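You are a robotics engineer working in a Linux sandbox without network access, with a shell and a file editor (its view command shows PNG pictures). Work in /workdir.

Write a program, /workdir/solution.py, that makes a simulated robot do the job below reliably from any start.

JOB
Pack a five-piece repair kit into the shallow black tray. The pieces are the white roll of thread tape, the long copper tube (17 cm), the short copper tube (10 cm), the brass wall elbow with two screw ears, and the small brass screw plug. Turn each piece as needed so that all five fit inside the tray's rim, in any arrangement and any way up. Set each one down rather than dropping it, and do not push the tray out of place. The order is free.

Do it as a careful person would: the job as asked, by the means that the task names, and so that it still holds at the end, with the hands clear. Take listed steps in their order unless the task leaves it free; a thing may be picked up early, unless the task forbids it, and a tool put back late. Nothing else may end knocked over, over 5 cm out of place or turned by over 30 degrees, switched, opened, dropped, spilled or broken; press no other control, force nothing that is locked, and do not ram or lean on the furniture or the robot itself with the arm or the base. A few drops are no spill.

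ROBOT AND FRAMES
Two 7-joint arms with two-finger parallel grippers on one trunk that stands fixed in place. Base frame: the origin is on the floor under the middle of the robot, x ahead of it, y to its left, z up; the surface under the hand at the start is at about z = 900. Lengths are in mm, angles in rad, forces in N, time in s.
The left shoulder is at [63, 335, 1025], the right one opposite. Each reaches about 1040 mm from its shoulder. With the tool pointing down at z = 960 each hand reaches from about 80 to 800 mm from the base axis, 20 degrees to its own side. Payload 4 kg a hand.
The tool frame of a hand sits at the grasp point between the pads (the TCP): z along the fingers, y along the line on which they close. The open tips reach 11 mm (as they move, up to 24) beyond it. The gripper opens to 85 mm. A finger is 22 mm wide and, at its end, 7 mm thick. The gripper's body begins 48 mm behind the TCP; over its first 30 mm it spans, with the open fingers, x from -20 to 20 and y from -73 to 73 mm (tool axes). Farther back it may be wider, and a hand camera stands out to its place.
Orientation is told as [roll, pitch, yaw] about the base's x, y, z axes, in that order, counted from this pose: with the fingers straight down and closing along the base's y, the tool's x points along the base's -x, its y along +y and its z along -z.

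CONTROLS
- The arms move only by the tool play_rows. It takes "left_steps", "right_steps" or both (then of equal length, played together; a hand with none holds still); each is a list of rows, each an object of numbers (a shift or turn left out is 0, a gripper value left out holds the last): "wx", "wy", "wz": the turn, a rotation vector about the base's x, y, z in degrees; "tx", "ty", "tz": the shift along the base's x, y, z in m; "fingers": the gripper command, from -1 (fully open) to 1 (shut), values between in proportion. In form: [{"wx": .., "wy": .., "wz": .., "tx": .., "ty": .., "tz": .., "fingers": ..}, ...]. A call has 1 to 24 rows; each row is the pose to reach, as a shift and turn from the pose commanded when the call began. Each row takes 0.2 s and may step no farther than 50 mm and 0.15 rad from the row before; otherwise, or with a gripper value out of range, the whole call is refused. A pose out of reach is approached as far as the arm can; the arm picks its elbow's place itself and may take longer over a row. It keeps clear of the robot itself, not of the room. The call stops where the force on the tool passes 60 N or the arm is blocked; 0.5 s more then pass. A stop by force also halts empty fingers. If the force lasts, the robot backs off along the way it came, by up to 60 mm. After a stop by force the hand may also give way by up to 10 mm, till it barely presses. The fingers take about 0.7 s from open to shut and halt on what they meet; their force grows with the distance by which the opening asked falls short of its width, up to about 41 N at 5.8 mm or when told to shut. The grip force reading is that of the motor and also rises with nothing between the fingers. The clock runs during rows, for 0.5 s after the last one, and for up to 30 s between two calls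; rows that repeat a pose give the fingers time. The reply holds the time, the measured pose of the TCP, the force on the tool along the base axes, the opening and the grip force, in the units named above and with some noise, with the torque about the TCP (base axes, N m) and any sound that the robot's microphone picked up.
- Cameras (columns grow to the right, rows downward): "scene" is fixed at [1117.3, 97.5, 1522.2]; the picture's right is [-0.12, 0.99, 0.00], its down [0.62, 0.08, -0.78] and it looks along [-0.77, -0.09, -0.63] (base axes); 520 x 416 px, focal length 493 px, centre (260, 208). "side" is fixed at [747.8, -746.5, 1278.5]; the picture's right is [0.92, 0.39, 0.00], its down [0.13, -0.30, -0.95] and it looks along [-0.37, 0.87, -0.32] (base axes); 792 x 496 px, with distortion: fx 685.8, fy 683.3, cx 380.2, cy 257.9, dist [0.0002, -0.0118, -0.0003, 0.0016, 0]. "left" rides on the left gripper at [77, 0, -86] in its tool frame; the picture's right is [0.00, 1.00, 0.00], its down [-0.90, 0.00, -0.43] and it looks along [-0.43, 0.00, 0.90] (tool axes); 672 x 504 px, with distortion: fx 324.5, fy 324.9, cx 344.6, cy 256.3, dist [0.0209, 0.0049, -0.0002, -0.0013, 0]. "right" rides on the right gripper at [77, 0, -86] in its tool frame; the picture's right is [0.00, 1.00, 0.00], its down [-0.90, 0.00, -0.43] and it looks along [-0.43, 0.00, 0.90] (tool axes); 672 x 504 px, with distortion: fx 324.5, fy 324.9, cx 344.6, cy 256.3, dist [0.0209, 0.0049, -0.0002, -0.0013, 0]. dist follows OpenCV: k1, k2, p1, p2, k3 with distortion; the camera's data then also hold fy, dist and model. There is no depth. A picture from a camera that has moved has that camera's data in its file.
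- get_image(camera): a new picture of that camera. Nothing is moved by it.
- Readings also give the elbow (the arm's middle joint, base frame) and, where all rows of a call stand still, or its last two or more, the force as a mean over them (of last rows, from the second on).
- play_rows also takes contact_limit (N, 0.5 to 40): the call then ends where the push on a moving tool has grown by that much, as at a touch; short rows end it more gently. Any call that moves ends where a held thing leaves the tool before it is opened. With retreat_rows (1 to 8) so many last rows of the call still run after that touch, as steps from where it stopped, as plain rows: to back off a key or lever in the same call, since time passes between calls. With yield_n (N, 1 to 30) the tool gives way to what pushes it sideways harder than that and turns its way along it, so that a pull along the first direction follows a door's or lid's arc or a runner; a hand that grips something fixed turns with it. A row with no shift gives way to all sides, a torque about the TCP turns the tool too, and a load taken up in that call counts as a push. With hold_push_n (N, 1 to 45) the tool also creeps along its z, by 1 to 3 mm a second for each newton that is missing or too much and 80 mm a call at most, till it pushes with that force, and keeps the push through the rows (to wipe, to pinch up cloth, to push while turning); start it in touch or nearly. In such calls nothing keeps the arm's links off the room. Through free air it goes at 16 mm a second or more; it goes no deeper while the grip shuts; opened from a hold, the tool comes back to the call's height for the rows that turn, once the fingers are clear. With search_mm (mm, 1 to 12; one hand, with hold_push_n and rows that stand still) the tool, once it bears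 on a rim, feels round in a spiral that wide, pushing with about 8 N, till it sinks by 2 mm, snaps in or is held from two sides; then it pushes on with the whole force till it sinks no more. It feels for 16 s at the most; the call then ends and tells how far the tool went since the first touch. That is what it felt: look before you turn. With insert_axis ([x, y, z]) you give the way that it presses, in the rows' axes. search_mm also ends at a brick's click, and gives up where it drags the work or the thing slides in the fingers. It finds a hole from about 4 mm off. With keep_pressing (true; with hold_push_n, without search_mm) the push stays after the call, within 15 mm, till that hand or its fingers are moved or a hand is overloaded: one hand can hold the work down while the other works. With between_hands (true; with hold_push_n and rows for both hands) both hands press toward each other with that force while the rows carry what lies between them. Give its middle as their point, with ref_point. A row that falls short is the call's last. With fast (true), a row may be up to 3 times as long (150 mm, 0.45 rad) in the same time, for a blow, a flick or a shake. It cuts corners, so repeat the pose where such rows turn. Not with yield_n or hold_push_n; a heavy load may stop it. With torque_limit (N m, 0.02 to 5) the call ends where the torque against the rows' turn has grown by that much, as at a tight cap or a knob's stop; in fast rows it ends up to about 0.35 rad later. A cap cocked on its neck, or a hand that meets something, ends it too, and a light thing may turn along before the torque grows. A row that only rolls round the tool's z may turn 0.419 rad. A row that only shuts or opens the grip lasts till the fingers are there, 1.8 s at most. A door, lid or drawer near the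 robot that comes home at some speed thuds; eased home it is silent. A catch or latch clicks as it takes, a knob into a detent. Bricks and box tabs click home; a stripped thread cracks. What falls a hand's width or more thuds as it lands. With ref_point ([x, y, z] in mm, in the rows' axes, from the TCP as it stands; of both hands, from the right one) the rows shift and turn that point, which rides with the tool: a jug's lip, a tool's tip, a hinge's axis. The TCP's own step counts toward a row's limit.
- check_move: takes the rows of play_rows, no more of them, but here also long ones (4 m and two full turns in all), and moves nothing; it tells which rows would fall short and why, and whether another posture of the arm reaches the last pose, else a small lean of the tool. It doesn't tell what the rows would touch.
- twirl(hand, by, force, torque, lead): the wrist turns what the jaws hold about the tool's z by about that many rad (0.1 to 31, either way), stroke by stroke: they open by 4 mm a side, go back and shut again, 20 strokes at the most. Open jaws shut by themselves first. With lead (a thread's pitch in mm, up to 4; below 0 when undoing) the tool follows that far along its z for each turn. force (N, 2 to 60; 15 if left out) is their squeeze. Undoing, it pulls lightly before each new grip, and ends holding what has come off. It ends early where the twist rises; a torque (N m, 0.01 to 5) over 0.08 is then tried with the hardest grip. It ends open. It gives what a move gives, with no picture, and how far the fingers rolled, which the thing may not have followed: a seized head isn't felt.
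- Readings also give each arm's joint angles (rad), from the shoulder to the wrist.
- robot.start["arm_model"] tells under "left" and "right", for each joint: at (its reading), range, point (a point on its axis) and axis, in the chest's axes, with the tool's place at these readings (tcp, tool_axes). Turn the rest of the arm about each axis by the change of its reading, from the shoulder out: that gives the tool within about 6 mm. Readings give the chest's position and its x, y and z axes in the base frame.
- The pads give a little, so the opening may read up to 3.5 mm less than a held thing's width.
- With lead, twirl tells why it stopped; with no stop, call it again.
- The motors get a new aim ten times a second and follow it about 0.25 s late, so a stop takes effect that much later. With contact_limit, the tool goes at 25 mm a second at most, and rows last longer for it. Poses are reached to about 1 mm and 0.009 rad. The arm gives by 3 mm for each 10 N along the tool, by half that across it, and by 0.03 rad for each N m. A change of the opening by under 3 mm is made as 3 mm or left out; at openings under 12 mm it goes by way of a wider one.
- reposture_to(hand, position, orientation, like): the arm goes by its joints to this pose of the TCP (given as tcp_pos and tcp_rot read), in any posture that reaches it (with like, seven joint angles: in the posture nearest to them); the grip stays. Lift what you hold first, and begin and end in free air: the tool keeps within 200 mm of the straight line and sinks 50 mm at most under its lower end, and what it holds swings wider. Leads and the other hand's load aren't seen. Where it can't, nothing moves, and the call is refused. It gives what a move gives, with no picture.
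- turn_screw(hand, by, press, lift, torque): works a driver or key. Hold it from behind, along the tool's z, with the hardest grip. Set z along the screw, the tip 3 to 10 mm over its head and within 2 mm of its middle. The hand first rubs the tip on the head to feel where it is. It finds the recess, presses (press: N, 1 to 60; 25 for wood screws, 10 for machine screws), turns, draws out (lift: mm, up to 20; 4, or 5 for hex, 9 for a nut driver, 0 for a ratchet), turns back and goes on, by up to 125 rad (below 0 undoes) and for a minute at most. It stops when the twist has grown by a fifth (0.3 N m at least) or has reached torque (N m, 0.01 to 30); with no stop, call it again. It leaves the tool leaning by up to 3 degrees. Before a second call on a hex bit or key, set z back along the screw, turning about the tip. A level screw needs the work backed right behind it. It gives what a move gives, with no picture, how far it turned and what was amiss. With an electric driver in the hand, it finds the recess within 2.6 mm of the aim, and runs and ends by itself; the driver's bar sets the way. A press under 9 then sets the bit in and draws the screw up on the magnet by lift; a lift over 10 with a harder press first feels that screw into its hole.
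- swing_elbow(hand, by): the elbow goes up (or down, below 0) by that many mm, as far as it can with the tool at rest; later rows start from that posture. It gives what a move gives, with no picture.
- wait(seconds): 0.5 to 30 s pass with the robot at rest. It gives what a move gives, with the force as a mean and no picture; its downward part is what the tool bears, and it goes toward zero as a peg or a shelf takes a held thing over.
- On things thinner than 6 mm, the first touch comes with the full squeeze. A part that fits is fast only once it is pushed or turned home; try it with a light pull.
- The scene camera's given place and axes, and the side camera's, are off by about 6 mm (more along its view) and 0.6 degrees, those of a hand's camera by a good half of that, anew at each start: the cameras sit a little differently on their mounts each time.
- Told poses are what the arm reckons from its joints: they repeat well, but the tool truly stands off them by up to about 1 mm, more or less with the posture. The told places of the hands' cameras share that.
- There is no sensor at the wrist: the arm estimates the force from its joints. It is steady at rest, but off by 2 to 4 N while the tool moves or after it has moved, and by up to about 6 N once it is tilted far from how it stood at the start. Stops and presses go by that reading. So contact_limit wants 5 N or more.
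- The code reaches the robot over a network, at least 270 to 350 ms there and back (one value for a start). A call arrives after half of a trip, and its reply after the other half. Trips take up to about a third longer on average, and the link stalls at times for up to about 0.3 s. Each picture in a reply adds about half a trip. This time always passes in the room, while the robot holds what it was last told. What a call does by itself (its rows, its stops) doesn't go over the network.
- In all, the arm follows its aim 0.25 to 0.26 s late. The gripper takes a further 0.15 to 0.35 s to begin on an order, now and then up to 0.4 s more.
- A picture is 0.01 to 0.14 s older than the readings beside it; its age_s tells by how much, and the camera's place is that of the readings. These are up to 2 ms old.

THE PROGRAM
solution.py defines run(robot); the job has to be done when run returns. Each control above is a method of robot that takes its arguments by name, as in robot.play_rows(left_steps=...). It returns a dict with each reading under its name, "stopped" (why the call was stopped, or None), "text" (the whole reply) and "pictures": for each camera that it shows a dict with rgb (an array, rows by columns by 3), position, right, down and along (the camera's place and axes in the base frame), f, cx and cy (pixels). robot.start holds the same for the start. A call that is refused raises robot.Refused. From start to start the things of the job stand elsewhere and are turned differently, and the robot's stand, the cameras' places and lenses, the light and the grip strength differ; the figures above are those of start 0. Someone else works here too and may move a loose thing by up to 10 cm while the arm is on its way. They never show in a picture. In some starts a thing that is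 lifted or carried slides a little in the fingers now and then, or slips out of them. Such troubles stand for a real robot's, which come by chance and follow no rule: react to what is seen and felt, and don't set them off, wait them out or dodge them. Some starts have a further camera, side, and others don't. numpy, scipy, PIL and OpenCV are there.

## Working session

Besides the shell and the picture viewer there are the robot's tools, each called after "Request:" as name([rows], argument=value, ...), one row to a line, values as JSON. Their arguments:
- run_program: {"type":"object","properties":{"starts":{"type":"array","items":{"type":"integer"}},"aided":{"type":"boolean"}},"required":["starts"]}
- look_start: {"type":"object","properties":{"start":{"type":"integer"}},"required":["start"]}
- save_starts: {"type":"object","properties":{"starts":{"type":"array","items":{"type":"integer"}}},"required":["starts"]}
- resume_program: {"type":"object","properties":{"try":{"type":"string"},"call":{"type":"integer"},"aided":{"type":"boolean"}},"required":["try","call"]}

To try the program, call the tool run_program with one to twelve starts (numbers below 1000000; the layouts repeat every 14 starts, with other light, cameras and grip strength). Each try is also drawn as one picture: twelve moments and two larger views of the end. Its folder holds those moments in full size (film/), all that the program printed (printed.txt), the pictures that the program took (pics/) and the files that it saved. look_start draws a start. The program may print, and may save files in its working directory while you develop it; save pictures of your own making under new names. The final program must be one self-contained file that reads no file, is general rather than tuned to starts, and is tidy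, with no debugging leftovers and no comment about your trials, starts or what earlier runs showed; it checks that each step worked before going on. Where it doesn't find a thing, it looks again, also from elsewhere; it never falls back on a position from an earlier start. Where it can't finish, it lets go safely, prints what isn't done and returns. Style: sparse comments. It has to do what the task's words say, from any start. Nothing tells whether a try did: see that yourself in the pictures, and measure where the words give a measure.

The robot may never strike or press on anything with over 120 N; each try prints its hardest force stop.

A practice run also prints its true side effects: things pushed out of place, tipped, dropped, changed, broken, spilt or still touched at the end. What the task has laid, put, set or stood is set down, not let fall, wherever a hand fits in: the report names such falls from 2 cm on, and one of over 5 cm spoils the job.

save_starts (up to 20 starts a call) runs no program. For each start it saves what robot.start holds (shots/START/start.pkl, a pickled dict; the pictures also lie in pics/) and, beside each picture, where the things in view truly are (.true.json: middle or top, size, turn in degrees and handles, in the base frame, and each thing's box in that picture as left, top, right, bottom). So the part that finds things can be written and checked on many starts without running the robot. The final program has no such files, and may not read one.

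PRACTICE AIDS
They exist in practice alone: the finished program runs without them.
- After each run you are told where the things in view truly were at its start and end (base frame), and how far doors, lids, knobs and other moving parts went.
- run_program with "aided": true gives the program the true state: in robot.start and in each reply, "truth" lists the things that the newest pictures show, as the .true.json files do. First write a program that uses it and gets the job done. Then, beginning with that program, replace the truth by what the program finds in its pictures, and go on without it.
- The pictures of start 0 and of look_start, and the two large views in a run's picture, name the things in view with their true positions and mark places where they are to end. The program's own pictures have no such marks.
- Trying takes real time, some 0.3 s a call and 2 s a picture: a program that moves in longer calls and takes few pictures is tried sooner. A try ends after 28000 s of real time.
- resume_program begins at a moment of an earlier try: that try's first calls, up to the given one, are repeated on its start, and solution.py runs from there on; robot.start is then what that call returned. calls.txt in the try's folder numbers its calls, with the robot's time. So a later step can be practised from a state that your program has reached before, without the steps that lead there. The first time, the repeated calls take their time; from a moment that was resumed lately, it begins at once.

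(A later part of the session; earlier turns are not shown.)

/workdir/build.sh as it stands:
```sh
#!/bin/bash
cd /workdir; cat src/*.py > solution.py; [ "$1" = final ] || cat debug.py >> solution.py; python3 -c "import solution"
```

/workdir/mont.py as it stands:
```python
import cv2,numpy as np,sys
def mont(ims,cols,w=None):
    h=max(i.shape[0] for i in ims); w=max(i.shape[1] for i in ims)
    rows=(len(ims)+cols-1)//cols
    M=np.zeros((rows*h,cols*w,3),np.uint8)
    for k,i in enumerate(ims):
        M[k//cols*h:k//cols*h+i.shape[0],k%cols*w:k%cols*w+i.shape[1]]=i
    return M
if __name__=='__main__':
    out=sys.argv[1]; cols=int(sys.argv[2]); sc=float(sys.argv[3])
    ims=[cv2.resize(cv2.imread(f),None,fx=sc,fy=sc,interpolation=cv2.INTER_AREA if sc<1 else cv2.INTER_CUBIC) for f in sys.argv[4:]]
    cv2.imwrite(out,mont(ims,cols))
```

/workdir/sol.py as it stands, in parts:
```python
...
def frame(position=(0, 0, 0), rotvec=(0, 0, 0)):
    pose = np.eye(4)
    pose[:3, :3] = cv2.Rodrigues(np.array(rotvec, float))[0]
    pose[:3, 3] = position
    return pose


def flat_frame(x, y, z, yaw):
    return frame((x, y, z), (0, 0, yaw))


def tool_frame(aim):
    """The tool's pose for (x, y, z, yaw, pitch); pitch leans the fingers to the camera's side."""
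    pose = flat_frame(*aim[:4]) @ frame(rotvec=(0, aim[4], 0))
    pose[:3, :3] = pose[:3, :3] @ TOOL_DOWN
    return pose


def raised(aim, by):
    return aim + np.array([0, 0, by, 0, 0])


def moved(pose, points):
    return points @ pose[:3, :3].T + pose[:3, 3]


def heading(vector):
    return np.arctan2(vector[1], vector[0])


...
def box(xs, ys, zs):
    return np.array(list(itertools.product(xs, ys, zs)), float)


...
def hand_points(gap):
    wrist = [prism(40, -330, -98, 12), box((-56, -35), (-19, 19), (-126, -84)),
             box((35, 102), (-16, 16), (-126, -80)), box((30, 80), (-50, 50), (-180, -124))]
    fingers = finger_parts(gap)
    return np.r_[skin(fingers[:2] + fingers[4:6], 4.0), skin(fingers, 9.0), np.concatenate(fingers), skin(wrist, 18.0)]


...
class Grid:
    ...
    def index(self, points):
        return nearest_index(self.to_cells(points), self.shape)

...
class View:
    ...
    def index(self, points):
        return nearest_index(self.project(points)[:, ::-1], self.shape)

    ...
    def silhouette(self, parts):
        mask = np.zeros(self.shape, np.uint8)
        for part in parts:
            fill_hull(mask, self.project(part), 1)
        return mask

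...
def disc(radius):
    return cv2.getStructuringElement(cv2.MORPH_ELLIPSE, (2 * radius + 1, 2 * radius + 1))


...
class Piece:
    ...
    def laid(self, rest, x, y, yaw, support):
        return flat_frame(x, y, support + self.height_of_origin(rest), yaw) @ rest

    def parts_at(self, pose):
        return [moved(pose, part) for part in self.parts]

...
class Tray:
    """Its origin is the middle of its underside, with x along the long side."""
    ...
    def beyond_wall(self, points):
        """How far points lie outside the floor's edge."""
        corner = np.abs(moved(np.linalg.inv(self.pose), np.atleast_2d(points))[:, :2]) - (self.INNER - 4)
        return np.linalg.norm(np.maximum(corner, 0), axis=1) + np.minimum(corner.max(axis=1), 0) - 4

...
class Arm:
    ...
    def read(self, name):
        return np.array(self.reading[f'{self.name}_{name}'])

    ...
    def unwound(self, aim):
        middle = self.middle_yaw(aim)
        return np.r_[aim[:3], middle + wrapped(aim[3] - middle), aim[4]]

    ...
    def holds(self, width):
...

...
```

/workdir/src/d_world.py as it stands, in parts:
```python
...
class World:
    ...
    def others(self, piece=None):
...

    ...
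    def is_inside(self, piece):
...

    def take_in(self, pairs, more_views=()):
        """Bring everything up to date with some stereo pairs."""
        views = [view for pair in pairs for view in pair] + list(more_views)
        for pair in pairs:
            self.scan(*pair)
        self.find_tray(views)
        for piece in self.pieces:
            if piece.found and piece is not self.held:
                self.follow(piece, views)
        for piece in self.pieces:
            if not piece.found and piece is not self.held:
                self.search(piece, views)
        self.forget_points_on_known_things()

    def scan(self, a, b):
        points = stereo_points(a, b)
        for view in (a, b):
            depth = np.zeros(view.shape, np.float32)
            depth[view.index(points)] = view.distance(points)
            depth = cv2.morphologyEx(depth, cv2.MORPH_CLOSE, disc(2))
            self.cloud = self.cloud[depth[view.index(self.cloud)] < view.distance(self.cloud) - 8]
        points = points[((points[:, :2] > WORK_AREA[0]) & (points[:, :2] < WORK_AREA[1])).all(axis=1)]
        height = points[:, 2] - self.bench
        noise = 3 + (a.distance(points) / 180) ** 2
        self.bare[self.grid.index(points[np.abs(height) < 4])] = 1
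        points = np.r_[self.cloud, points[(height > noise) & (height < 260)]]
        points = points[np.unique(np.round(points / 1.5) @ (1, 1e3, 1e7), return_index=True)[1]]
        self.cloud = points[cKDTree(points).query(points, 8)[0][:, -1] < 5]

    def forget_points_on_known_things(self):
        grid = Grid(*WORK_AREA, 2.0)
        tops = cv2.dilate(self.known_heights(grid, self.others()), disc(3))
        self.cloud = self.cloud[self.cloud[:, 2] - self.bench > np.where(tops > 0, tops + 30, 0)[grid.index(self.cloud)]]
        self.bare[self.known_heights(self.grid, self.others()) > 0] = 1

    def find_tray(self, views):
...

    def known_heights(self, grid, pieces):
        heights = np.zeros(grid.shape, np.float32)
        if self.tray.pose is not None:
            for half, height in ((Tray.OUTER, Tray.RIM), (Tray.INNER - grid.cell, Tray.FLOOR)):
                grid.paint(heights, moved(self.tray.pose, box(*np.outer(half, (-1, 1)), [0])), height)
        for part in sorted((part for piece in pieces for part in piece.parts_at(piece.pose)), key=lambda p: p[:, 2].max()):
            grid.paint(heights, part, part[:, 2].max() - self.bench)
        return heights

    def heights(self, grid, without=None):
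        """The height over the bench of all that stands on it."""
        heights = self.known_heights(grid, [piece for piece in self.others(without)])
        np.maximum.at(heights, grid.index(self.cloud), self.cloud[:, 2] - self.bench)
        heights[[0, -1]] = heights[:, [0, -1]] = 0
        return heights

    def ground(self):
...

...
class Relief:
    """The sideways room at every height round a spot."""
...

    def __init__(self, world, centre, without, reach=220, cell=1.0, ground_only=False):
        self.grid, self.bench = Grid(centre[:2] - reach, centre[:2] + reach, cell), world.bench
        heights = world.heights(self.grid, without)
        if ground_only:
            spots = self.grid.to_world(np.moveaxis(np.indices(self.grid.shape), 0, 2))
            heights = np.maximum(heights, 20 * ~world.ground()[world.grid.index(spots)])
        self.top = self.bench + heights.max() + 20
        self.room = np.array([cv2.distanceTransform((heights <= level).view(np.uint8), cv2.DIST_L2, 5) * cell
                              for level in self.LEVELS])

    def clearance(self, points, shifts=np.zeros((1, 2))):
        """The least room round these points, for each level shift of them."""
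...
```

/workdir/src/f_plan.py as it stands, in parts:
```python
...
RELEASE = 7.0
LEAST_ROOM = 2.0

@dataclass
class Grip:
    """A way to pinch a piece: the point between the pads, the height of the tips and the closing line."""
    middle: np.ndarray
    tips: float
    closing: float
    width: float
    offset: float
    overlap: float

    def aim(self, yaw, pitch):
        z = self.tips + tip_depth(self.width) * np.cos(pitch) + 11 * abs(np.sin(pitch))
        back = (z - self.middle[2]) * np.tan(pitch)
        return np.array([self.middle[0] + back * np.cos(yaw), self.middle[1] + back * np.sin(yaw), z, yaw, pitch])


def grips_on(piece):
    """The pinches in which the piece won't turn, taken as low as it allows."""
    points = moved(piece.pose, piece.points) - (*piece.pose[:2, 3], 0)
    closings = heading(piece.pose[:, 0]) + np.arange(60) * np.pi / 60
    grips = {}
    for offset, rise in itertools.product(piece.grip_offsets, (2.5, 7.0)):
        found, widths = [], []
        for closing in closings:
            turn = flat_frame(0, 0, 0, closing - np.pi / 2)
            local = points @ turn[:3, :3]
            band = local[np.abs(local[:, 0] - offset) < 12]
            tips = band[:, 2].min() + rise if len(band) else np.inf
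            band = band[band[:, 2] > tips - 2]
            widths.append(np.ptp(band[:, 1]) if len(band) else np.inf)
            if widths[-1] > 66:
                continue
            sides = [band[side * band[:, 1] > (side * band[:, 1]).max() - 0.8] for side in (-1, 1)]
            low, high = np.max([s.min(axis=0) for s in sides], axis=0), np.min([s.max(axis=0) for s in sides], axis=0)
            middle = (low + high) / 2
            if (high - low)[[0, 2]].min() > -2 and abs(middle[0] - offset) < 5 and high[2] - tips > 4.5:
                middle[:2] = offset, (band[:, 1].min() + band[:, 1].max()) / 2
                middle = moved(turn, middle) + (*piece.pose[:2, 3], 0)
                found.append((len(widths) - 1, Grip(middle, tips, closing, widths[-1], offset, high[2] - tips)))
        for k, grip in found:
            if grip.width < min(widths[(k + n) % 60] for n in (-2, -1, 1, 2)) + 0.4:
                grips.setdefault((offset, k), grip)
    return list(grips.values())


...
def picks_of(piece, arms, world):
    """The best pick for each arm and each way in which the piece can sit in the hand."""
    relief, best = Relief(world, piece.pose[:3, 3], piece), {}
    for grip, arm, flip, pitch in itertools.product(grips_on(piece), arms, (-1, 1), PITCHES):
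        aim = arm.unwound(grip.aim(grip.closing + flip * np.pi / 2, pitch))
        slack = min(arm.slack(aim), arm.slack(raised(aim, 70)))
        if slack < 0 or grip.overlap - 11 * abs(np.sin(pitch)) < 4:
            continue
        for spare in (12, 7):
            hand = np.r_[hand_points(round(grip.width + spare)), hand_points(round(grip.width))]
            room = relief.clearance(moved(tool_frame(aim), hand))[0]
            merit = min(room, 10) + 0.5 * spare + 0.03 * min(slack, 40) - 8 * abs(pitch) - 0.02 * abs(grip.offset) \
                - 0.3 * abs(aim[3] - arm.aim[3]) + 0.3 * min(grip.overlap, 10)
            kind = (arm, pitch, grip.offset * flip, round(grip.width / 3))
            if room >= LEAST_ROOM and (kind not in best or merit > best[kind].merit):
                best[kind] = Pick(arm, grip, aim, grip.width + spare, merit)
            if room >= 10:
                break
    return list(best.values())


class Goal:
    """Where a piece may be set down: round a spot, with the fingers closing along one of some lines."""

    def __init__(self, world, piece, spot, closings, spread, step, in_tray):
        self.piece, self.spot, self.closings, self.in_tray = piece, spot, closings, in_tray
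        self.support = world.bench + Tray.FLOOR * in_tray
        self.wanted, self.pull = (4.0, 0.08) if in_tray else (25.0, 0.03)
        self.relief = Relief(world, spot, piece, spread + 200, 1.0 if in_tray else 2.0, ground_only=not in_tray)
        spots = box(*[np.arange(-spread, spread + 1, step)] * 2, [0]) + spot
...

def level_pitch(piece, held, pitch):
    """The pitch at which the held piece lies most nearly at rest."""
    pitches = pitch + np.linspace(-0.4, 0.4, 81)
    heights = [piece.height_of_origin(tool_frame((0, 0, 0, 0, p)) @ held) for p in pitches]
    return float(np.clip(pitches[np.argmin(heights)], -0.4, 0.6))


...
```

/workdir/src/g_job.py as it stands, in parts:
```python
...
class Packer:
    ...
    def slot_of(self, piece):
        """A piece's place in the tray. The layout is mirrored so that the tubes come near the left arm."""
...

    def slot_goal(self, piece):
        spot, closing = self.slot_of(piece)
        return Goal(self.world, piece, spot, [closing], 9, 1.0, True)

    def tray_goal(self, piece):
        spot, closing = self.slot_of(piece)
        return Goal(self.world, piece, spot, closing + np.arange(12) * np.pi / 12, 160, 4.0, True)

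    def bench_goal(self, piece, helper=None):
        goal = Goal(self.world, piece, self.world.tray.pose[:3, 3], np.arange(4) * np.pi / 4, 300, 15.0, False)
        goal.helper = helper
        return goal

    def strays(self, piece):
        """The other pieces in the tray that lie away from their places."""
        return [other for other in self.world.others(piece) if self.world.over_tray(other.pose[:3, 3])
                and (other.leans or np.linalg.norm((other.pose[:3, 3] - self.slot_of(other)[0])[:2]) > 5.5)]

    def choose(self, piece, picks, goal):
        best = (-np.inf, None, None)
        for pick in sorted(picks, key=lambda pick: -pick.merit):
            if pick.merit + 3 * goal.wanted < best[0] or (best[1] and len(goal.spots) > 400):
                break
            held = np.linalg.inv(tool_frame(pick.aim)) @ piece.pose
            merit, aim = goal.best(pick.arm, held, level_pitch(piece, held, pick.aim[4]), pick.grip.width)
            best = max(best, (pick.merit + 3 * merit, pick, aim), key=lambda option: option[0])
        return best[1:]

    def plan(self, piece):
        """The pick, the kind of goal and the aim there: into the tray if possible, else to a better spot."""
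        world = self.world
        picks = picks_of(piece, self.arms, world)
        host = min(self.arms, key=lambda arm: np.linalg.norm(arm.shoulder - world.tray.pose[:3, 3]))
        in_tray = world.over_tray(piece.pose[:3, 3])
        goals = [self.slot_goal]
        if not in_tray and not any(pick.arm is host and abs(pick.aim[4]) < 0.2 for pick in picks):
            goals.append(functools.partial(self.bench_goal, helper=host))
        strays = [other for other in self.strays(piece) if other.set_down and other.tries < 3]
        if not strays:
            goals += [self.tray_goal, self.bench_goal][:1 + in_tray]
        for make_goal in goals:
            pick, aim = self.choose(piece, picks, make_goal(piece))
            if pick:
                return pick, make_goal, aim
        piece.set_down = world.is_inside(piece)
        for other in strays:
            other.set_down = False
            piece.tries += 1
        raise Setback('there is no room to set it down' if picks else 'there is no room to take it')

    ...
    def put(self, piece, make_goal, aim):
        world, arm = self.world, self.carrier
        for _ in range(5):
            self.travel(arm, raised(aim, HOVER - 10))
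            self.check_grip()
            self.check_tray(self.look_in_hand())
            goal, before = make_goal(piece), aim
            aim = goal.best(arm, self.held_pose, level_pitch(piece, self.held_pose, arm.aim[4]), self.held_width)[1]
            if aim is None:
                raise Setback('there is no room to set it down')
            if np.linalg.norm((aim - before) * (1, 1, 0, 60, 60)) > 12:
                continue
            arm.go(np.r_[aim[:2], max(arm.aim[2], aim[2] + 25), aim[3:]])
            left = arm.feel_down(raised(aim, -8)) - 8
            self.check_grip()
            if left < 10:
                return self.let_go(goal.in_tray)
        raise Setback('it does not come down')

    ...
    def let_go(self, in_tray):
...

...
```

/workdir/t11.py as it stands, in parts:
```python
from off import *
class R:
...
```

```bash
cd /workdir; python3 - <<'EOF'
s=open('src/d_world.py').read()
s=s.replace('''        for pair in pairs:
            self.scan(*pair)
        self.find_tray(views)''','''        self.find_tray(views)''')
s=s.replace('''        self.forget_points_on_known_things()

''','''        for pair in pairs:
            self.scan(*pair)
        self.forget_points_on_known_things()

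''')
s=s.replace('''        self.bare[self.grid.index(points[np.abs(height) < 4])] = 1
        points = np.r_[self.cloud, points[(height > noise) & (height < 260)]]
''','''        self.bare[self.grid.index(points[np.abs(height) < 4])] = 1
        known = [part for piece in self.others() for part in piece.parts_at(piece.pose)]
        if self.tray.found:
            known.append(moved(self.tray.pose, box(*np.outer(Tray.OUTER, (-1, 1)), (0, Tray.RIM))))
        fringe = np.any([cv2.dilate(view.silhouette(known), disc(8))[view.index(points)] for view in (a, b)], axis=0)
        points = np.r_[self.cloud, points[(height > np.where(fringe, 55, noise)) & (height < 260)]]
''')
s=s.replace("def known_heights(self, grid, pieces):","def known_heights(self, grid, without=None, reserved=()):")
s=s.replace('''        for part in sorted((part for piece in pieces for part in piece.parts_at(piece.pose)), key=lambda p: p[:, 2].max()):
''','''        parts = [part for piece in self.others(without) for part in piece.parts_at(piece.pose)]
        for part in sorted(parts + list(reserved), key=lambda part: part[:, 2].max()):
''')
s=s.replace("self.known_heights(grid, self.others())","self.known_heights(grid)").replace("self.known_heights(self.grid, self.others())","self.known_heights(self.grid)")
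s=s.replace("def heights(self, grid, without=None):","def heights(self, grid, without=None, reserved=()):").replace("self.known_heights(grid, [piece for piece in self.others(without)])","self.known_heights(grid, without, reserved)")
s=s.replace("reach=220, cell=1.0, ground_only=False):","reach=220, cell=1.0, ground_only=False, reserved=()):").replace("world.heights(self.grid, without)","world.heights(self.grid, without, reserved)")
s=s.replace('''        self.room = np.array([cv2.distanceTransform((heights <= level).view(np.uint8), cv2.DIST_L2, 5) * cell
                              for level in self.LEVELS])''','''        self.room = cell * np.minimum([cv2.distanceTransform((heights <= level).view(np.uint8), cv2.DIST_L2, 5)
                                       for level in self.LEVELS], 100)''')
open('src/d_world.py','w').write(s)

s=open('src/f_plan.py').read()
a=s.index("def grips_on"); b=s.index("@dataclass\nclass Pick")
s=s[:a]+'''def pinch(piece, closing, offset, rise):
    """The piece's width between fingers that reach down to rise over its underside, and the grip if it holds."""
    axes = flat_frame(*piece.pose[:2, 3], 0, closing - np.pi / 2)
    points = moved(np.linalg.inv(axes) @ piece.pose, piece.points)
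    band = points[np.abs(points[:, 0] - offset) < 12]
    tips = band[:, 2].min(initial=np.inf) + rise
    band = band[band[:, 2] > tips - 2]
    if len(band) == 0:
        return np.inf, None
    low, high = band[:, 1].min(), band[:, 1].max()
    one, other = band[band[:, 1] < low + 0.8][:, ::2], band[band[:, 1] > high - 0.8][:, ::2]
    opposed = one[cKDTree(other).query(one)[0] < 2.5]
    if high - low > 66 or len(opposed) == 0:
        return high - low, None
    x, z = (opposed.min(axis=0) + opposed.max(axis=0)) / 2
    overlap = opposed[:, 1].max() - tips
    middle = moved(axes, np.array([offset, (low + high) / 2, z]))
    return high - low, Grip(middle, tips, closing, high - low, offset, overlap) if abs(x - offset) < 6 and overlap > 4.5 else None


def grips_on(piece):
    """The pinches in which the piece won't turn, taken as low as it allows."""
    closings = heading(piece.pose[:, 0]) + np.arange(60) * np.pi / 60
    grips = {}
    for offset, rise in itertools.product(piece.grip_offsets, (2.5, 7.0, 23.5)):
        widths, found = zip(*[pinch(piece, closing, offset, rise) for closing in closings])
        for k, grip in enumerate(found):
            if grip and grip.width < min(widths[(k + n) % 60] for n in (-2, -1, 1, 2)) + 0.4:
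                grips.setdefault((offset, k), grip)
    return list(grips.values())


'''+s[b:]
s=s.replace("0.3 * min(grip.overlap, 10)","0.3 * min(grip.overlap, 18)")
a=s.index("class Goal"); b=s.index("def level_pitch")
s=s[:a]+'''@dataclass
class Goal:
    """Where a piece may be set down: at one of some spots, with the fingers closing along one of some lines."""
    piece: Piece
    relief: Relief
    support: float
    spots: np.ndarray
    costs: np.ndarray
    closings: np.ndarray
    wanted_room: float = 3.5
    least_room: float = LEAST_ROOM
    leeway: float = np.inf

    def best(self, arm, held, pitch, width):
        """The merit and aim of the best way to set the piece down; held is its pose in the tool's frame.

        For the sake of reach, a spot may be taken that is worse than the best by leeway.
        """
        best = (-np.inf, None)
        for closing, flip in itertools.product(self.closings, (-1, 1)):
            if flip < 0 and best[0] > self.wanted_room - 0.3:
                break
            aim = np.array([0, 0, 0, closing + flip * np.pi / 2, pitch])
            body = moved(tool_frame(aim) @ held, self.piece.sparse)
            axes = flat_frame(0, 0, 0, self.closings[0])[:2, :2]
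            middle = axes @ ((body[:, :2] @ axes).min(axis=0) + (body[:, :2] @ axes).max(axis=0)) / 2
            aim[:3] = *-middle, self.support - body[:, 2].min()
            footprint = np.c_[body[:, :2] - middle, np.full(len(body), self.support)]
            hand = moved(tool_frame(aim), hand_points(round(width + RELEASE)))
            room = self.relief.clearance(np.r_[footprint, hand], self.spots)
            merits = np.where(room < self.least_room, -np.inf, np.minimum(room, self.wanted_room) - self.costs)
            for k in np.argsort(-merits):
                if merits[k] <= max(best[0] - 0.3, merits.max() - self.leeway):
                    break
                there = arm.unwound(aim + (*self.spots[k], 0, 0, 0))
                slack = min(arm.slack(there), arm.slack(raised(there, 50)))
                if slack > 0:
                    best = max(best, (merits[k] + 0.01 * min(slack - 30, 0), there), key=lambda option: option[0])
                    break
        return best


def spots_round(centre, reach, step):
    return box(*[np.arange(-reach, reach + 1, step)] * 2, [0]) + centre


'''+s[b:]
open('src/f_plan.py','w').write(s)

s=open('src/g_job.py').read()
a=s.index("    def slot_goal"); b=s.index("    def strays")
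s=s[:a]+'''    def slot_goal(self, piece):
        world, (slot, closing) = self.world, self.slot_of(piece)
        floor, reserved, turns = world.bench + Tray.FLOOR, [], np.zeros(1)
        if not isinstance(piece, Tube):
            turns = np.array([0, 1, -1, 2, -2, 3, -3, 4, -4, 5, -5, 6]) * np.pi / 12
            reserved = [part for tube in self.pieces if isinstance(tube, Tube) and not world.is_inside(tube)
                        for part in tube.parts_at(tube.laid(tube.rests[0], *self.slot_of(tube)[0][:2],
                                                            heading(world.tray.pose[:, 0]), floor))]
        spots = spots_round(slot, 9, 1.0)
        return Goal(piece, Relief(world, slot, piece, reserved=reserved), floor, spots[:, :2],
                    0.08 * np.linalg.norm(spots - slot, axis=1), closing + turns, leeway=0.2)

    def tray_goal(self, piece):
        world, (slot, closing) = self.world, self.slot_of(piece)
        centre = world.tray.pose[:3, 3]
        spots = spots_round(centre, 105, 3.0)
        spots = spots[world.tray.beyond_wall(spots) < -9]
        return Goal(piece, Relief(world, centre, piece, 280), world.bench + Tray.FLOOR, spots[:, :2],
                    0.005 * np.linalg.norm(spots - slot, axis=1), closing + np.arange(12) * np.pi / 12)

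    def bench_goal(self, piece, next_arm=None):
        world = self.world
        centre = world.tray.pose[:3, 3]
        spots = spots_round(centre, 330, 15.0)
        spots = spots[(world.tray.beyond_wall(spots) > 30) & world.ground()[world.grid.index(spots)]]
        if next_arm:
            spots = spots[np.linalg.norm((spots - next_arm.shoulder)[:, :2], axis=1) < 620]
        return Goal(piece, Relief(world, centre, piece, 500, 2.0, ground_only=True), world.bench, spots[:, :2],
                    0.02 * np.linalg.norm(spots - centre, axis=1), np.arange(4) * np.pi / 4, 28.0, 10.0)

'''+s[b:]
s=s.replace("pick.merit + 3 * goal.wanted < best[0] or (best[1] and len(goal.spots) > 400)","pick.merit + 3 * goal.wanted_room < best[0] or (best[1] and goal.leeway > 1)")
s=s.replace("helper=host","next_arm=host").replace("return self.let_go(goal.in_tray)","return self.let_go(goal.support > world.bench)")
open('src/g_job.py','w').write(s)
EOF
python3 t11.py
```

```text
runs/006_start0 [ 364.8   94.1 1142.8    0.     0. ] [ 389.4 -244.7 1131.3    0.     0. ]
tape 60 right [570.88 -40.93 923.92  -0.7    0.  ] 49.8 0 20.7 slot_goal [ 425.3  -131.33  927.92   -3.07    0.  ] right [535.25 -61.61 986.37  -1.96   0.45] 0.7
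    uv [ 45.  -28.5  11.5]
elbow 12 left [552.49 154.79 932.55   1.7   -0.15] 27.7 0 20.9 slot_goal [ 432.13 -236.11  936.55    0.07   -0.15] left [593.22 161.   992.87   0.79   0.45] 0.9
    uv [-60. -29.  18.]
plug 60 right [ 746.99 -149.39  929.31   -2.65    0.3 ] 18.9 0 17.7 slot_goal [ 359.85 -243.14  933.31   -3.07    0.3 ] right [ 711.75 -151.88 1003.35   -2.36    0.45] 1.0
    uv [-62.13  38.    15.4 ]
short tube 3 left [578.18 223.04 927.23   3.35   0.  ] 15.9 0 18.8 slot_goal [ 368.63 -140.24  931.23    1.64    0.  ] left [613.79 243.78 986.87   1.18   0.45] 0.3
    uv [39.93 28.57 12.  ]
long tube 3 left [383.38  70.96 927.23   1.35   0.  ] 15.9 -25 18.9 slot_goal [ 393.24 -204.73  931.23    1.64    0.  ] left [428.69  84.78 986.87   0.39   0.45] 0.5
    uv [-1.07  8.5  12.  ]
runs/006_start13 [ 358.2  113.  1170.1   -0.     0. ] [ 336.9 -166.4 1214.8   -0.    -0. ]
tape 60 left [358.06 222.12 923.94   0.53   0.  ] 50.0 0 20.8 slot_goal [ 333.33 -113.71  927.94    0.77    0.  ] left [398.89 227.59 986.43   0.79   0.45] 0.6
    uv [45.72 27.8  11.5 ]
elbow 12 left [462.54 198.01 931.24   2.1    0.  ] 27.7 0 22.0 slot_goal [ 406.15 -190.36  935.24    0.77    0.  ] left [503.36 203.49 992.93   0.79   0.45] 0.3
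    uv [-60.  29.  18.]
plug 60 right [ 614.65 -383.46  927.21   -1.47    0.  ] 18.9 0 22.2 slot_goal [ 457.02 -143.71  931.21   -2.37    0.  ] right [ 589.65 -416.2   990.33   -1.57    0.45] 0.5
    uv [-62.  -40.   15.4]
short tube 3 left [476.88 509.65 927.29   2.32   0.  ] 15.9 0 19.1 slot_goal [377.76 -78.12 931.29   2.34   0.  ] left [501.83 542.34 986.93   1.57   0.45] 0.3
    uv [ 40.28 -28.8   12.  ]
long tube 3 left [334.1   66.2  927.29   0.9    0.  ] 15.9 -25 19.1 slot_goal [ 410.11 -140.11  931.29    2.34    0.  ] left [389.34  75.31 986.93   0.39   0.45] 0.4
    uv [-1.72 -8.8  12.  ]
runs/006_start6 [ 418.5  190.2 1148.6    0.     0. ] [ 437.2 -142.7 1087.4   -0.     0. ]
tape 60 left [623.67  71.06 926.07   1.29   0.15] 50.0 0 19.4 slot_goal [ 479.62 -186.81  930.07    2.27    0.15] left [633.55 108.46 987.15   1.96   0.45] 1.3
    uv [-45.77 -27.86  11.5 ]
elbow 12 left [574.72 183.92 933.33   3.14   0.15] 27.7 0 20.5 slot_goal [ 562.57 -121.12  937.33    2.27    0.15] left [611.09 204.6  993.65   1.18   0.45] 1.5
    uv [ 60. -29.  18.]
plug 60 right [ 854.14 -159.69  930.12   -2.85    0.54] 19.0 0 16.8 slot_goal [526.12 -74.49 934.12  -0.87   0.54] right [ 811.69 -132.09  980.51   -3.14    0.7 ] 0.3
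    uv [62.  40.  15.4]
short tube 3 left [436.4  462.84 928.02   1.32   0.  ] 15.9 0 19.4 slot_goal [ 449.1  -141.75  932.02    0.7     0.  ] left [461.33 495.59 987.65   1.57   0.45] 0.3
    uv [-40.23  28.86  12.  ]
long tube 3 left [488.88  52.09 928.02   1.28   0.  ] 15.9 -25 19.0 slot_goal [ 512.22 -114.96  932.02    3.84    0.  ] left [536.76  81.55 987.65   0.79   0.45] 0.6
    uv [ 0.36  8.73 12.  ]
runs/006_start7 [ 331.2  178.8 1194.2    0.     0. ] [ 341.  -158.9 1176.5    0.     0. ]
tape 60 left [395.08 228.24 923.67   0.58   0.  ] 49.9 0 20.8 slot_goal [508.37 -65.18 927.67   3.14   0.  ] left [435.91 233.72 986.14   0.79   0.45] 0.6
    uv [ 45.  -28.5  11.5]
elbow 12 left [568.59 221.85 932.33   3.32   0.15] 27.7 0 20.4 slot_goal [ 508.12 -170.18  936.33    3.14    0.15] left [604.95 242.66 992.64   1.18   0.45] 1.0
    uv [-60. -29.  18.]
plug 60 right [ 691.32 -413.2   926.92   -1.82    0.  ] 18.9 0 21.6 slot_goal [ 439.86 -172.17  930.92   -3.14    0.  ] right [ 655.7  -433.88  990.04   -1.96    0.45] 0.5
    uv [-62.   40.   15.4]
short tube 3 left [573.55 384.81 927.01   3.75   0.  ] 15.9 0 18.7 slot_goal [450.44 -69.17 931.01   4.71   0.  ] left [609.14 405.55 986.64   1.18   0.45] 0.3
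    uv [41.  29.5 12. ]
long tube 3 right [378.75  99.31 927.01  -0.76   0.  ] 15.9 25 19.1 slot_goal [ 470.3  -136.17  931.01   -4.71    0.  ] left [436.69  71.53 986.64   0.39   0.45] 0.5
    uv [-1.   9.5 12. ]
```

```bash
cd /workdir; ./build.sh
```

```text
(no output)
```

Request:
run_program(starts=[0], aided=true)

```text
start 0: the program ran to its end; ended at 389 s after 191 calls; force stops 0; side effects: none; picture: runs/007_start0/film.png
truly, at the start (base frame, mm): roll of thread tape middle [571.0, -41.0, 907.0], turned 173.0 degrees; tube tray top [400.0, -178.0, 904.0], turned -86.0 degrees; long copper tube middle [389.0, 95.0, 908.0], turned 77.0 degrees; short copper tube middle [579.0, 223.0, 908.0], turned -168.0 degrees; hex brass wall elbow middle [552.0, 158.0, 916.0], turned -172.0 degrees; brass test plug middle [753.0, -146.0, 913.0], turned 65.0 degrees; tube tray middle [400.0, -178.0, 911.0], turned -86.0 degrees; sanding block middle [430.0, -430.0, 915.0], turned -85.0 degrees; hand cup brush middle [545.0, -443.0, 912.0], turned 82.0 degrees; new copper end cap middle [650.0, -181.0, 911.0], turned 110.0 degrees; new copper end cap middle [658.0, -159.0, 911.0], turned 60.0 degrees; new copper end cap middle [670.0, -196.0, 911.0], turned -90.0 degrees; tin of end caps middle [670.0, -175.0, 925.0], turned -90.0 degrees; new copper end cap middle [670.0, -175.0, 911.0], turned 160.0 degrees; new copper end cap middle [682.0, -159.0, 911.0], turned 10.0 degrees; scale power key middle [685.0, 70.0, 947.0], slid to -0.0 (shut 0.0, open 2.0)
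truly, at the end (base frame, mm): roll of thread tape middle [424.0, -127.0, 911.0], turned 178.0 degrees; tube tray top [400.0, -178.0, 904.0], turned -86.0 degrees; long copper tube middle [392.0, -182.0, 912.0], turned -86.0 degrees; short copper tube middle [368.0, -141.0, 912.0], turned 94.0 degrees; hex brass wall elbow middle [433.0, -233.0, 920.0], turned 139.0 degrees; brass test plug middle [365.0, -241.0, 917.0], turned 43.0 degrees; sanding block middle [430.0, -430.0, 915.0], turned -85.0 degrees; vice jaw middle [354.0, -770.0, 970.0], slid to 0.0 (shut 0.0, open 80.0); vice screw bar middle [280.0, -770.0, 946.0], turned to 0.0 degrees (shut 0.0, open 200.0); hand cup brush middle [545.0, -443.0, 912.0], turned 82.0 degrees; batch card middle [560.0, -570.0, 900.0], turned 0.0 degrees; copper coupling middle [639.0, 447.0, 909.0], turned -113.0 degrees; tube tray middle [400.0, -178.0, 911.0], turned -86.0 degrees; copper coupling middle [660.0, 470.0, 909.0], turned -109.0 degrees; copper coupling middle [657.0, 441.0, 909.0], turned -111.0 degrees; copper coupling middle [651.0, 412.0, 909.0], turned -67.0 degrees
truly, parts that move: scale power key slides from 0 (shut) to 2 (open) mm: -0 at the start, -0 to -0 on the way, -0 at the end; brusher spindle brush turns from 0 (shut) to 360 (open) degrees: 0 at the start, 0 to 0 on the way, 0 at the end; brusher switch turns from -11 (shut) to 11 (open) degrees: -11 at the start, -11 to -11 on the way, -11 at the end; sample key slides from 0 (shut) to 2 (open) mm: -0 at the start, -0 to -0 on the way, -0 at the end; tare key slides from 0 (shut) to 2 (open) mm: -0 at the start, -0 to -0 on the way, -0 at the end; vice jaw slides from 0 (shut) to 80 (open) mm: 0 at the start, 0 to 0 on the way, 0 at the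 end; vice screw bar turns from 0 (shut) to 200 (open) degrees: 0 at the start, 0 to 0 on the way, 0 at the end
lt0
[124 t248] felt left -0.6 [579.8 221.8 926.5] y3.36 p-0.01 None [ 1.5 -0.5 -0.6]
[125 t248] confirm q0.84 vis1.00  err[-0.  -0.9  0.2] tilt0
[126 t250] took gap 15.7 held [-0.7 -0.3 18.6]
[130 t259] in hand q0.86 vis0.87 [-0.7 -0.3 18.6] gap 15.7  err[0.6 1.1 0.7] tilt2
[130 t259] tray c1.81 vis0.51 [0.  0.7]  err[-0.2  0.5  0.2] tilt0
[133 t267] felt left 7.7 [ 368.8 -140.6  930.7] y1.64 p0.00 touch [ 2.   1.  -0.5]
[141 t281] seen tray c1.50; short tube q0.93 uv[39.4 29.1]; tape q0.93 uv[ 48.9 -27.1]; elbow q0.91 uv[-58.8 -27.2]; plug q0.92 uv[-60.6  39.5]
[141 t281] == long tube try 1
[147 t293] seen tray c0.86; long tube q0.95 [389.  95. 908.]
[147 t293] plan right [384.9  76.6 929.3] y-1.79 p-0.30 w15.9 open28 off-25 m16.5 -> slot_goal [ 391.8 -200.9  933.3] y-1.50 p-0.30  err[-0.1 -0.4  0.2] tilt0
[151 t306] confirm q0.84 vis0.90  err[ 0.  -0.2  0.2] tilt0
[153 t313] felt left -0.2 [384.3  76.7 929. ] y-1.80 p-0.30 None [-0.4  0.1 -0.1]
[154 t313] confirm q0.67 vis0.92  err[-0.  -0.1  0.2] tilt0
[155 t315] took gap 15.7 held [23.8 -0.1 14. ]
[158 t322] in hand q0.52 vis0.77 [25.  -0.1 12. ] gap 15.7  err[-0.3  1.1  2.3] tilt1
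[158 t322] tray c2.02 vis0.61 [ 0.1 -0.8]  err[-0.  -0.6  0.2] tilt0
long tube: there is no room to set it down
[160 t326] in hand q0.79 vis0.80 [25.  -0.1 12. ] gap 15.7  err[-0.6  2.   2.4] tilt1
[160 t326] tray c0.45 vis0.45 [0.3 0.5]  err[ 0.2 -0.1  0.2] tilt0
[163 t334] felt left 9.9 [ 520.4 -198.8  928.6] y-1.57 p-0.29 touch [-0.6  0.2  1. ]
[165 t337] == long tube try 2
[169 t342] seen tray c0.99; long tube q0.97 [ 521. -181.  908.]; tape q0.93 uv[ 49.6 -27.5]
[169 t342] plan right [ 520.8 -162.4  929.3] y-1.57 p0.30 w15.9 open28 off25 m16.7 -> slot_goal [ 392.8 -202.7  933.3] y-4.64 p0.30  err[-0.3 -0.8  0.2] tilt0
[171 t347] confirm q0.97 vis0.86  err[-0.5 -0.6  0.2] tilt0
[173 t354] felt left -0.1 [ 520.6 -162.1  929.1] y-1.58 p0.30 None [ 2.2 -0.9 -0.3]
[174 t354] confirm q0.96 vis0.68  err[-0.  -0.4  0.2] tilt0
[175 t356] took gap 15.7 held [-23.8   0.4  14.5]
[179 t367] in hand q0.97 vis0.58 [-23.8   0.4  14.5] gap 15.7  err[-1.  -0.4 -0.1] tilt1
[179 t367] tray c1.77 vis0.47 [3.7 3.3]  err[3.7 2.6 0.2] tilt0
[182 t375] felt left 8.0 [ 392.9 -200.8  933.1] y-4.64 p0.30 touch [-0.1  2.2 -0.1]
[189 t383] seen tray c1.50; long tube q0.85 uv[-4.7  8.7]; short tube q0.88 uv[39.7 29.3]; tape q0.93 uv[ 48.9 -27. ]; elbow q0.91 uv[-58.8 -27.5]; plug q0.84 uv[-60.7  39.9]
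All five pieces are in the tray.
real 903 cpu 37
```

```bash
cd /workdir; head -42 runs/007_start0/printed.txt | cut -c1-230; ls runs/007_start0/pics | grep png | tr '\n' ' '
```

```text
[26 t37] seen tray c1.36; long tube q0.95 [389.  95. 908.]; short tube q0.90 [578. 223. 908.]; tape q0.92 [571. -41. 908.]; elbow q0.88 [552. 155. 914.]; plug q0.90 [ 753. -146.  912.]
[26 t37] == tape try 1
[31 t59] seen tray c0.00; tape q0.92 [571. -41. 908.]; elbow q0.89 [553. 155. 914.]
[31 t59] plan right [570.7 -41.2 923.8] y-3.13 p0.00 w50.0 open62 off0 m20.9 -> slot_goal [ 425.5 -131.3  927.8] y-3.07 p0.00  err[-0.3 -0.2  0.7] tilt0
[33 t63] confirm q0.92 vis1.00  err[ 0.1 -0.2  0.7] tilt0
[35 t70] felt left 0.2 [570.9 -41.2 923.9] y-3.13 p-0.00 None [0.6 0.4 0.4]
[36 t70] confirm q0.68 vis1.00  err[-0.  -0.3  0.7] tilt0
[37 t72] took gap 52.0 held [-0.3  0.1 16.7]
[40 t78] in hand q0.77 vis0.93 [ 1.5  0.1 14.8] gap 52.0  err[2.1 0.1 2.6] tilt0
[40 t78] tray c0.69 vis0.66 [0.2 3.7]  err[0.3 3.5 0.2] tilt0
[43 t86] felt left 10.1 [ 423.7 -127.4  928.6] y-3.07 p0.01 touch [ 0.5  1.1 -0.7]
[50 t93] seen tray c1.50; tape q0.93 uv[ 49.  -27.1]
[50 t93] == elbow try 1
[56 t104] seen tray c0.00; short tube q0.77 [578. 222. 908.]; elbow q0.51 LOST
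[61 t114] seen tray c0.00; short tube q0.79 [579. 222. 908.]; elbow q0.92 [457. 150. 914.]
[66 t122] seen tray c0.00; short tube q0.87 [579. 222. 908.]; elbow q0.91 [457. 150. 914.]
[66 t122] plan left [453.9 143.7 949.8] y0.77 p-0.30 w27.7 open40 off0 m16.3 -> slot_goal [ 426.8 -235.5  953.8] y-0.19 p-0.30  err[-0.2 -0.5 -0.1] tilt0
[69 t131] confirm q0.89 vis1.00  err[-0.8  0.3 -0.1] tilt0
[71 t138] felt left -0.1 [453.  144.5 949.6] y0.79 p-0.31 None [2.1 0.  0.4]
[72 t138] confirm q0.93 vis0.97  err[-0.7  0.5 -0.1] tilt0
[73 t140] took gap 27.5 held [ 3.7  2.2 36.5]
[77 t150] in hand q0.90 vis0.83 [ 0.8  2.2 38.8] gap 27.5  err[ 3.5 -0.2 -2.5] tilt0
[77 t150] tray c2.07 vis0.53 [ 0.8 -0.2]  err[0.5 0.  0.2] tilt0
[80 t159] felt left 8.5 [ 421.4 -234.9  955. ] y-0.19 p-0.38 touch [0.4 0.3 0.5]
[89 t176] seen tray c1.50; tape q0.93 uv[ 48.9 -27.1]; elbow q0.91 uv[-58.7 -27.4]
[89 t176] == plug try 1
[93 t184] seen tray c0.00; plug q0.92 [ 753. -146.  912.]
[93 t184] plan right [ 748.9 -148.1  929.2] y-2.63 p0.30 w18.9 open31 off0 m19.7 -> slot_goal [ 360.3 -242.7  933.2] y-3.07 p0.30  err[-0.   0.2  0.2] tilt0
[95 t188] confirm q0.94 vis1.00  err[-0.3 -0.2  0.2] tilt0
[97 t194] felt left 0.1 [ 748.6 -149.   929.3] y-2.69 p0.30 None [ 0.4  0.  -0.6]
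[98 t194] confirm q0.95 vis1.00  err[-0.2 -0.3  0.2] tilt0
[99 t197] took gap 19.6 held [-0.5  0.2 18.5]
[103 t206] in hand q0.95 vis0.75 [-0.5  0.2 18.5] gap 19.6  err[ 0.3 -0.8  0.3] tilt0
[103 t206] tray c1.61 vis0.80 [ 0.1 -0.7]  err[-0.2 -0.5  0.2] tilt0
[106 t215] felt left 8.4 [ 359.3 -242.1  933.8] y-3.08 p0.30 touch [-0.2 -0.2  0.1]
[113 t222] seen tray c1.52; tape q0.93 uv[ 48.9 -27. ]; elbow q0.90 uv[-58.6 -27.3]; plug q0.92 uv[-60.7  39.3]
[113 t222] == short tube try 1
[119 t235] seen tray c0.00; short tube q0.91 [579. 223. 908.]
[119 t235] plan left [578.8 222.9 927.1] y3.36 p0.00 w15.9 open28 off0 m19.4 -> slot_goal [ 368.5 -139.3  931.1] y1.64 p0.00  err[-0.2 -0.   0.2] tilt0
[122 t241] confirm q0.89 vis1.00  err[ 0.5 -1.   0.2] tilt0
[124 t248] felt left -0.6 [579.8 221.8 926.5] y3.36 p-0.01 None [ 1.5 -0.5 -0.6]
[125 t248] confirm q0.84 vis1.00  err[-0.  -0.9  0.2] tilt0
000_left.png 000_right.png 000_scene.png 000_side.png 003_left.png 006_left.png 010_right.png 012_right.png 015_left.png 017_left.png 020_right.png 022_right.png 025_left.png 027_left.png 030_right.png 032_right.png 036_right.png 039_right.png 041_right.png 046_right.png 051_right.png 061_right.png 063_right.png 069_left.png 071_left.png 075_left.png 077_left.png 081_left.png 083_left.png 087_left.png 091_left.png 097_left.png 109_right.png 111_right.png 114_right.png 116_right.png 118_right.png 122_right.png 128_right.png 137_right.png 139_right.png 144_left.png 146_left.png 149_left.png 153_left.png 158_left.png 169_right.png 171_right.png 175_left.png 177_left.png 182_right.png 186_right.png 190_right.png 192_right.png 200_right.png 202_right.png 204_right.png 208_right.png 213_right.png 222_right.png 224_right.png 
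```

View /workdir/runs/007_start0/film.png

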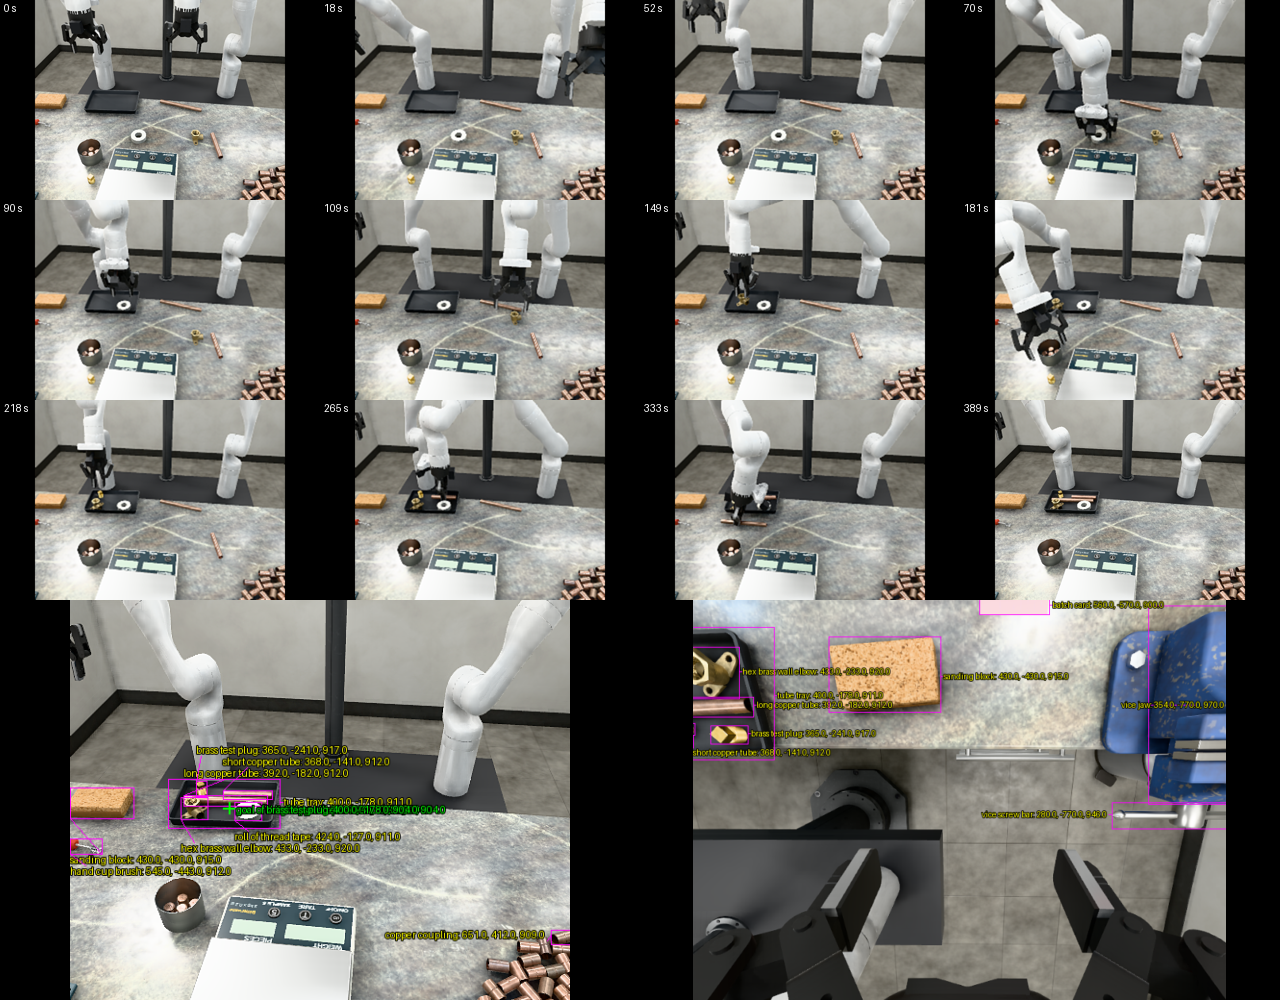

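```bash
cd /workdir; P=runs/007_start0/pics; python3 mont.py pics/m1.png 3 0.7 $P/046_right.png $P/051_right.png $P/097_left.png $P/182_right.png $P/186_right.png $P/213_right.png; df -h . | tail -1
```

```text
/dev/vda        252G  2.1G   80G   3% /
```

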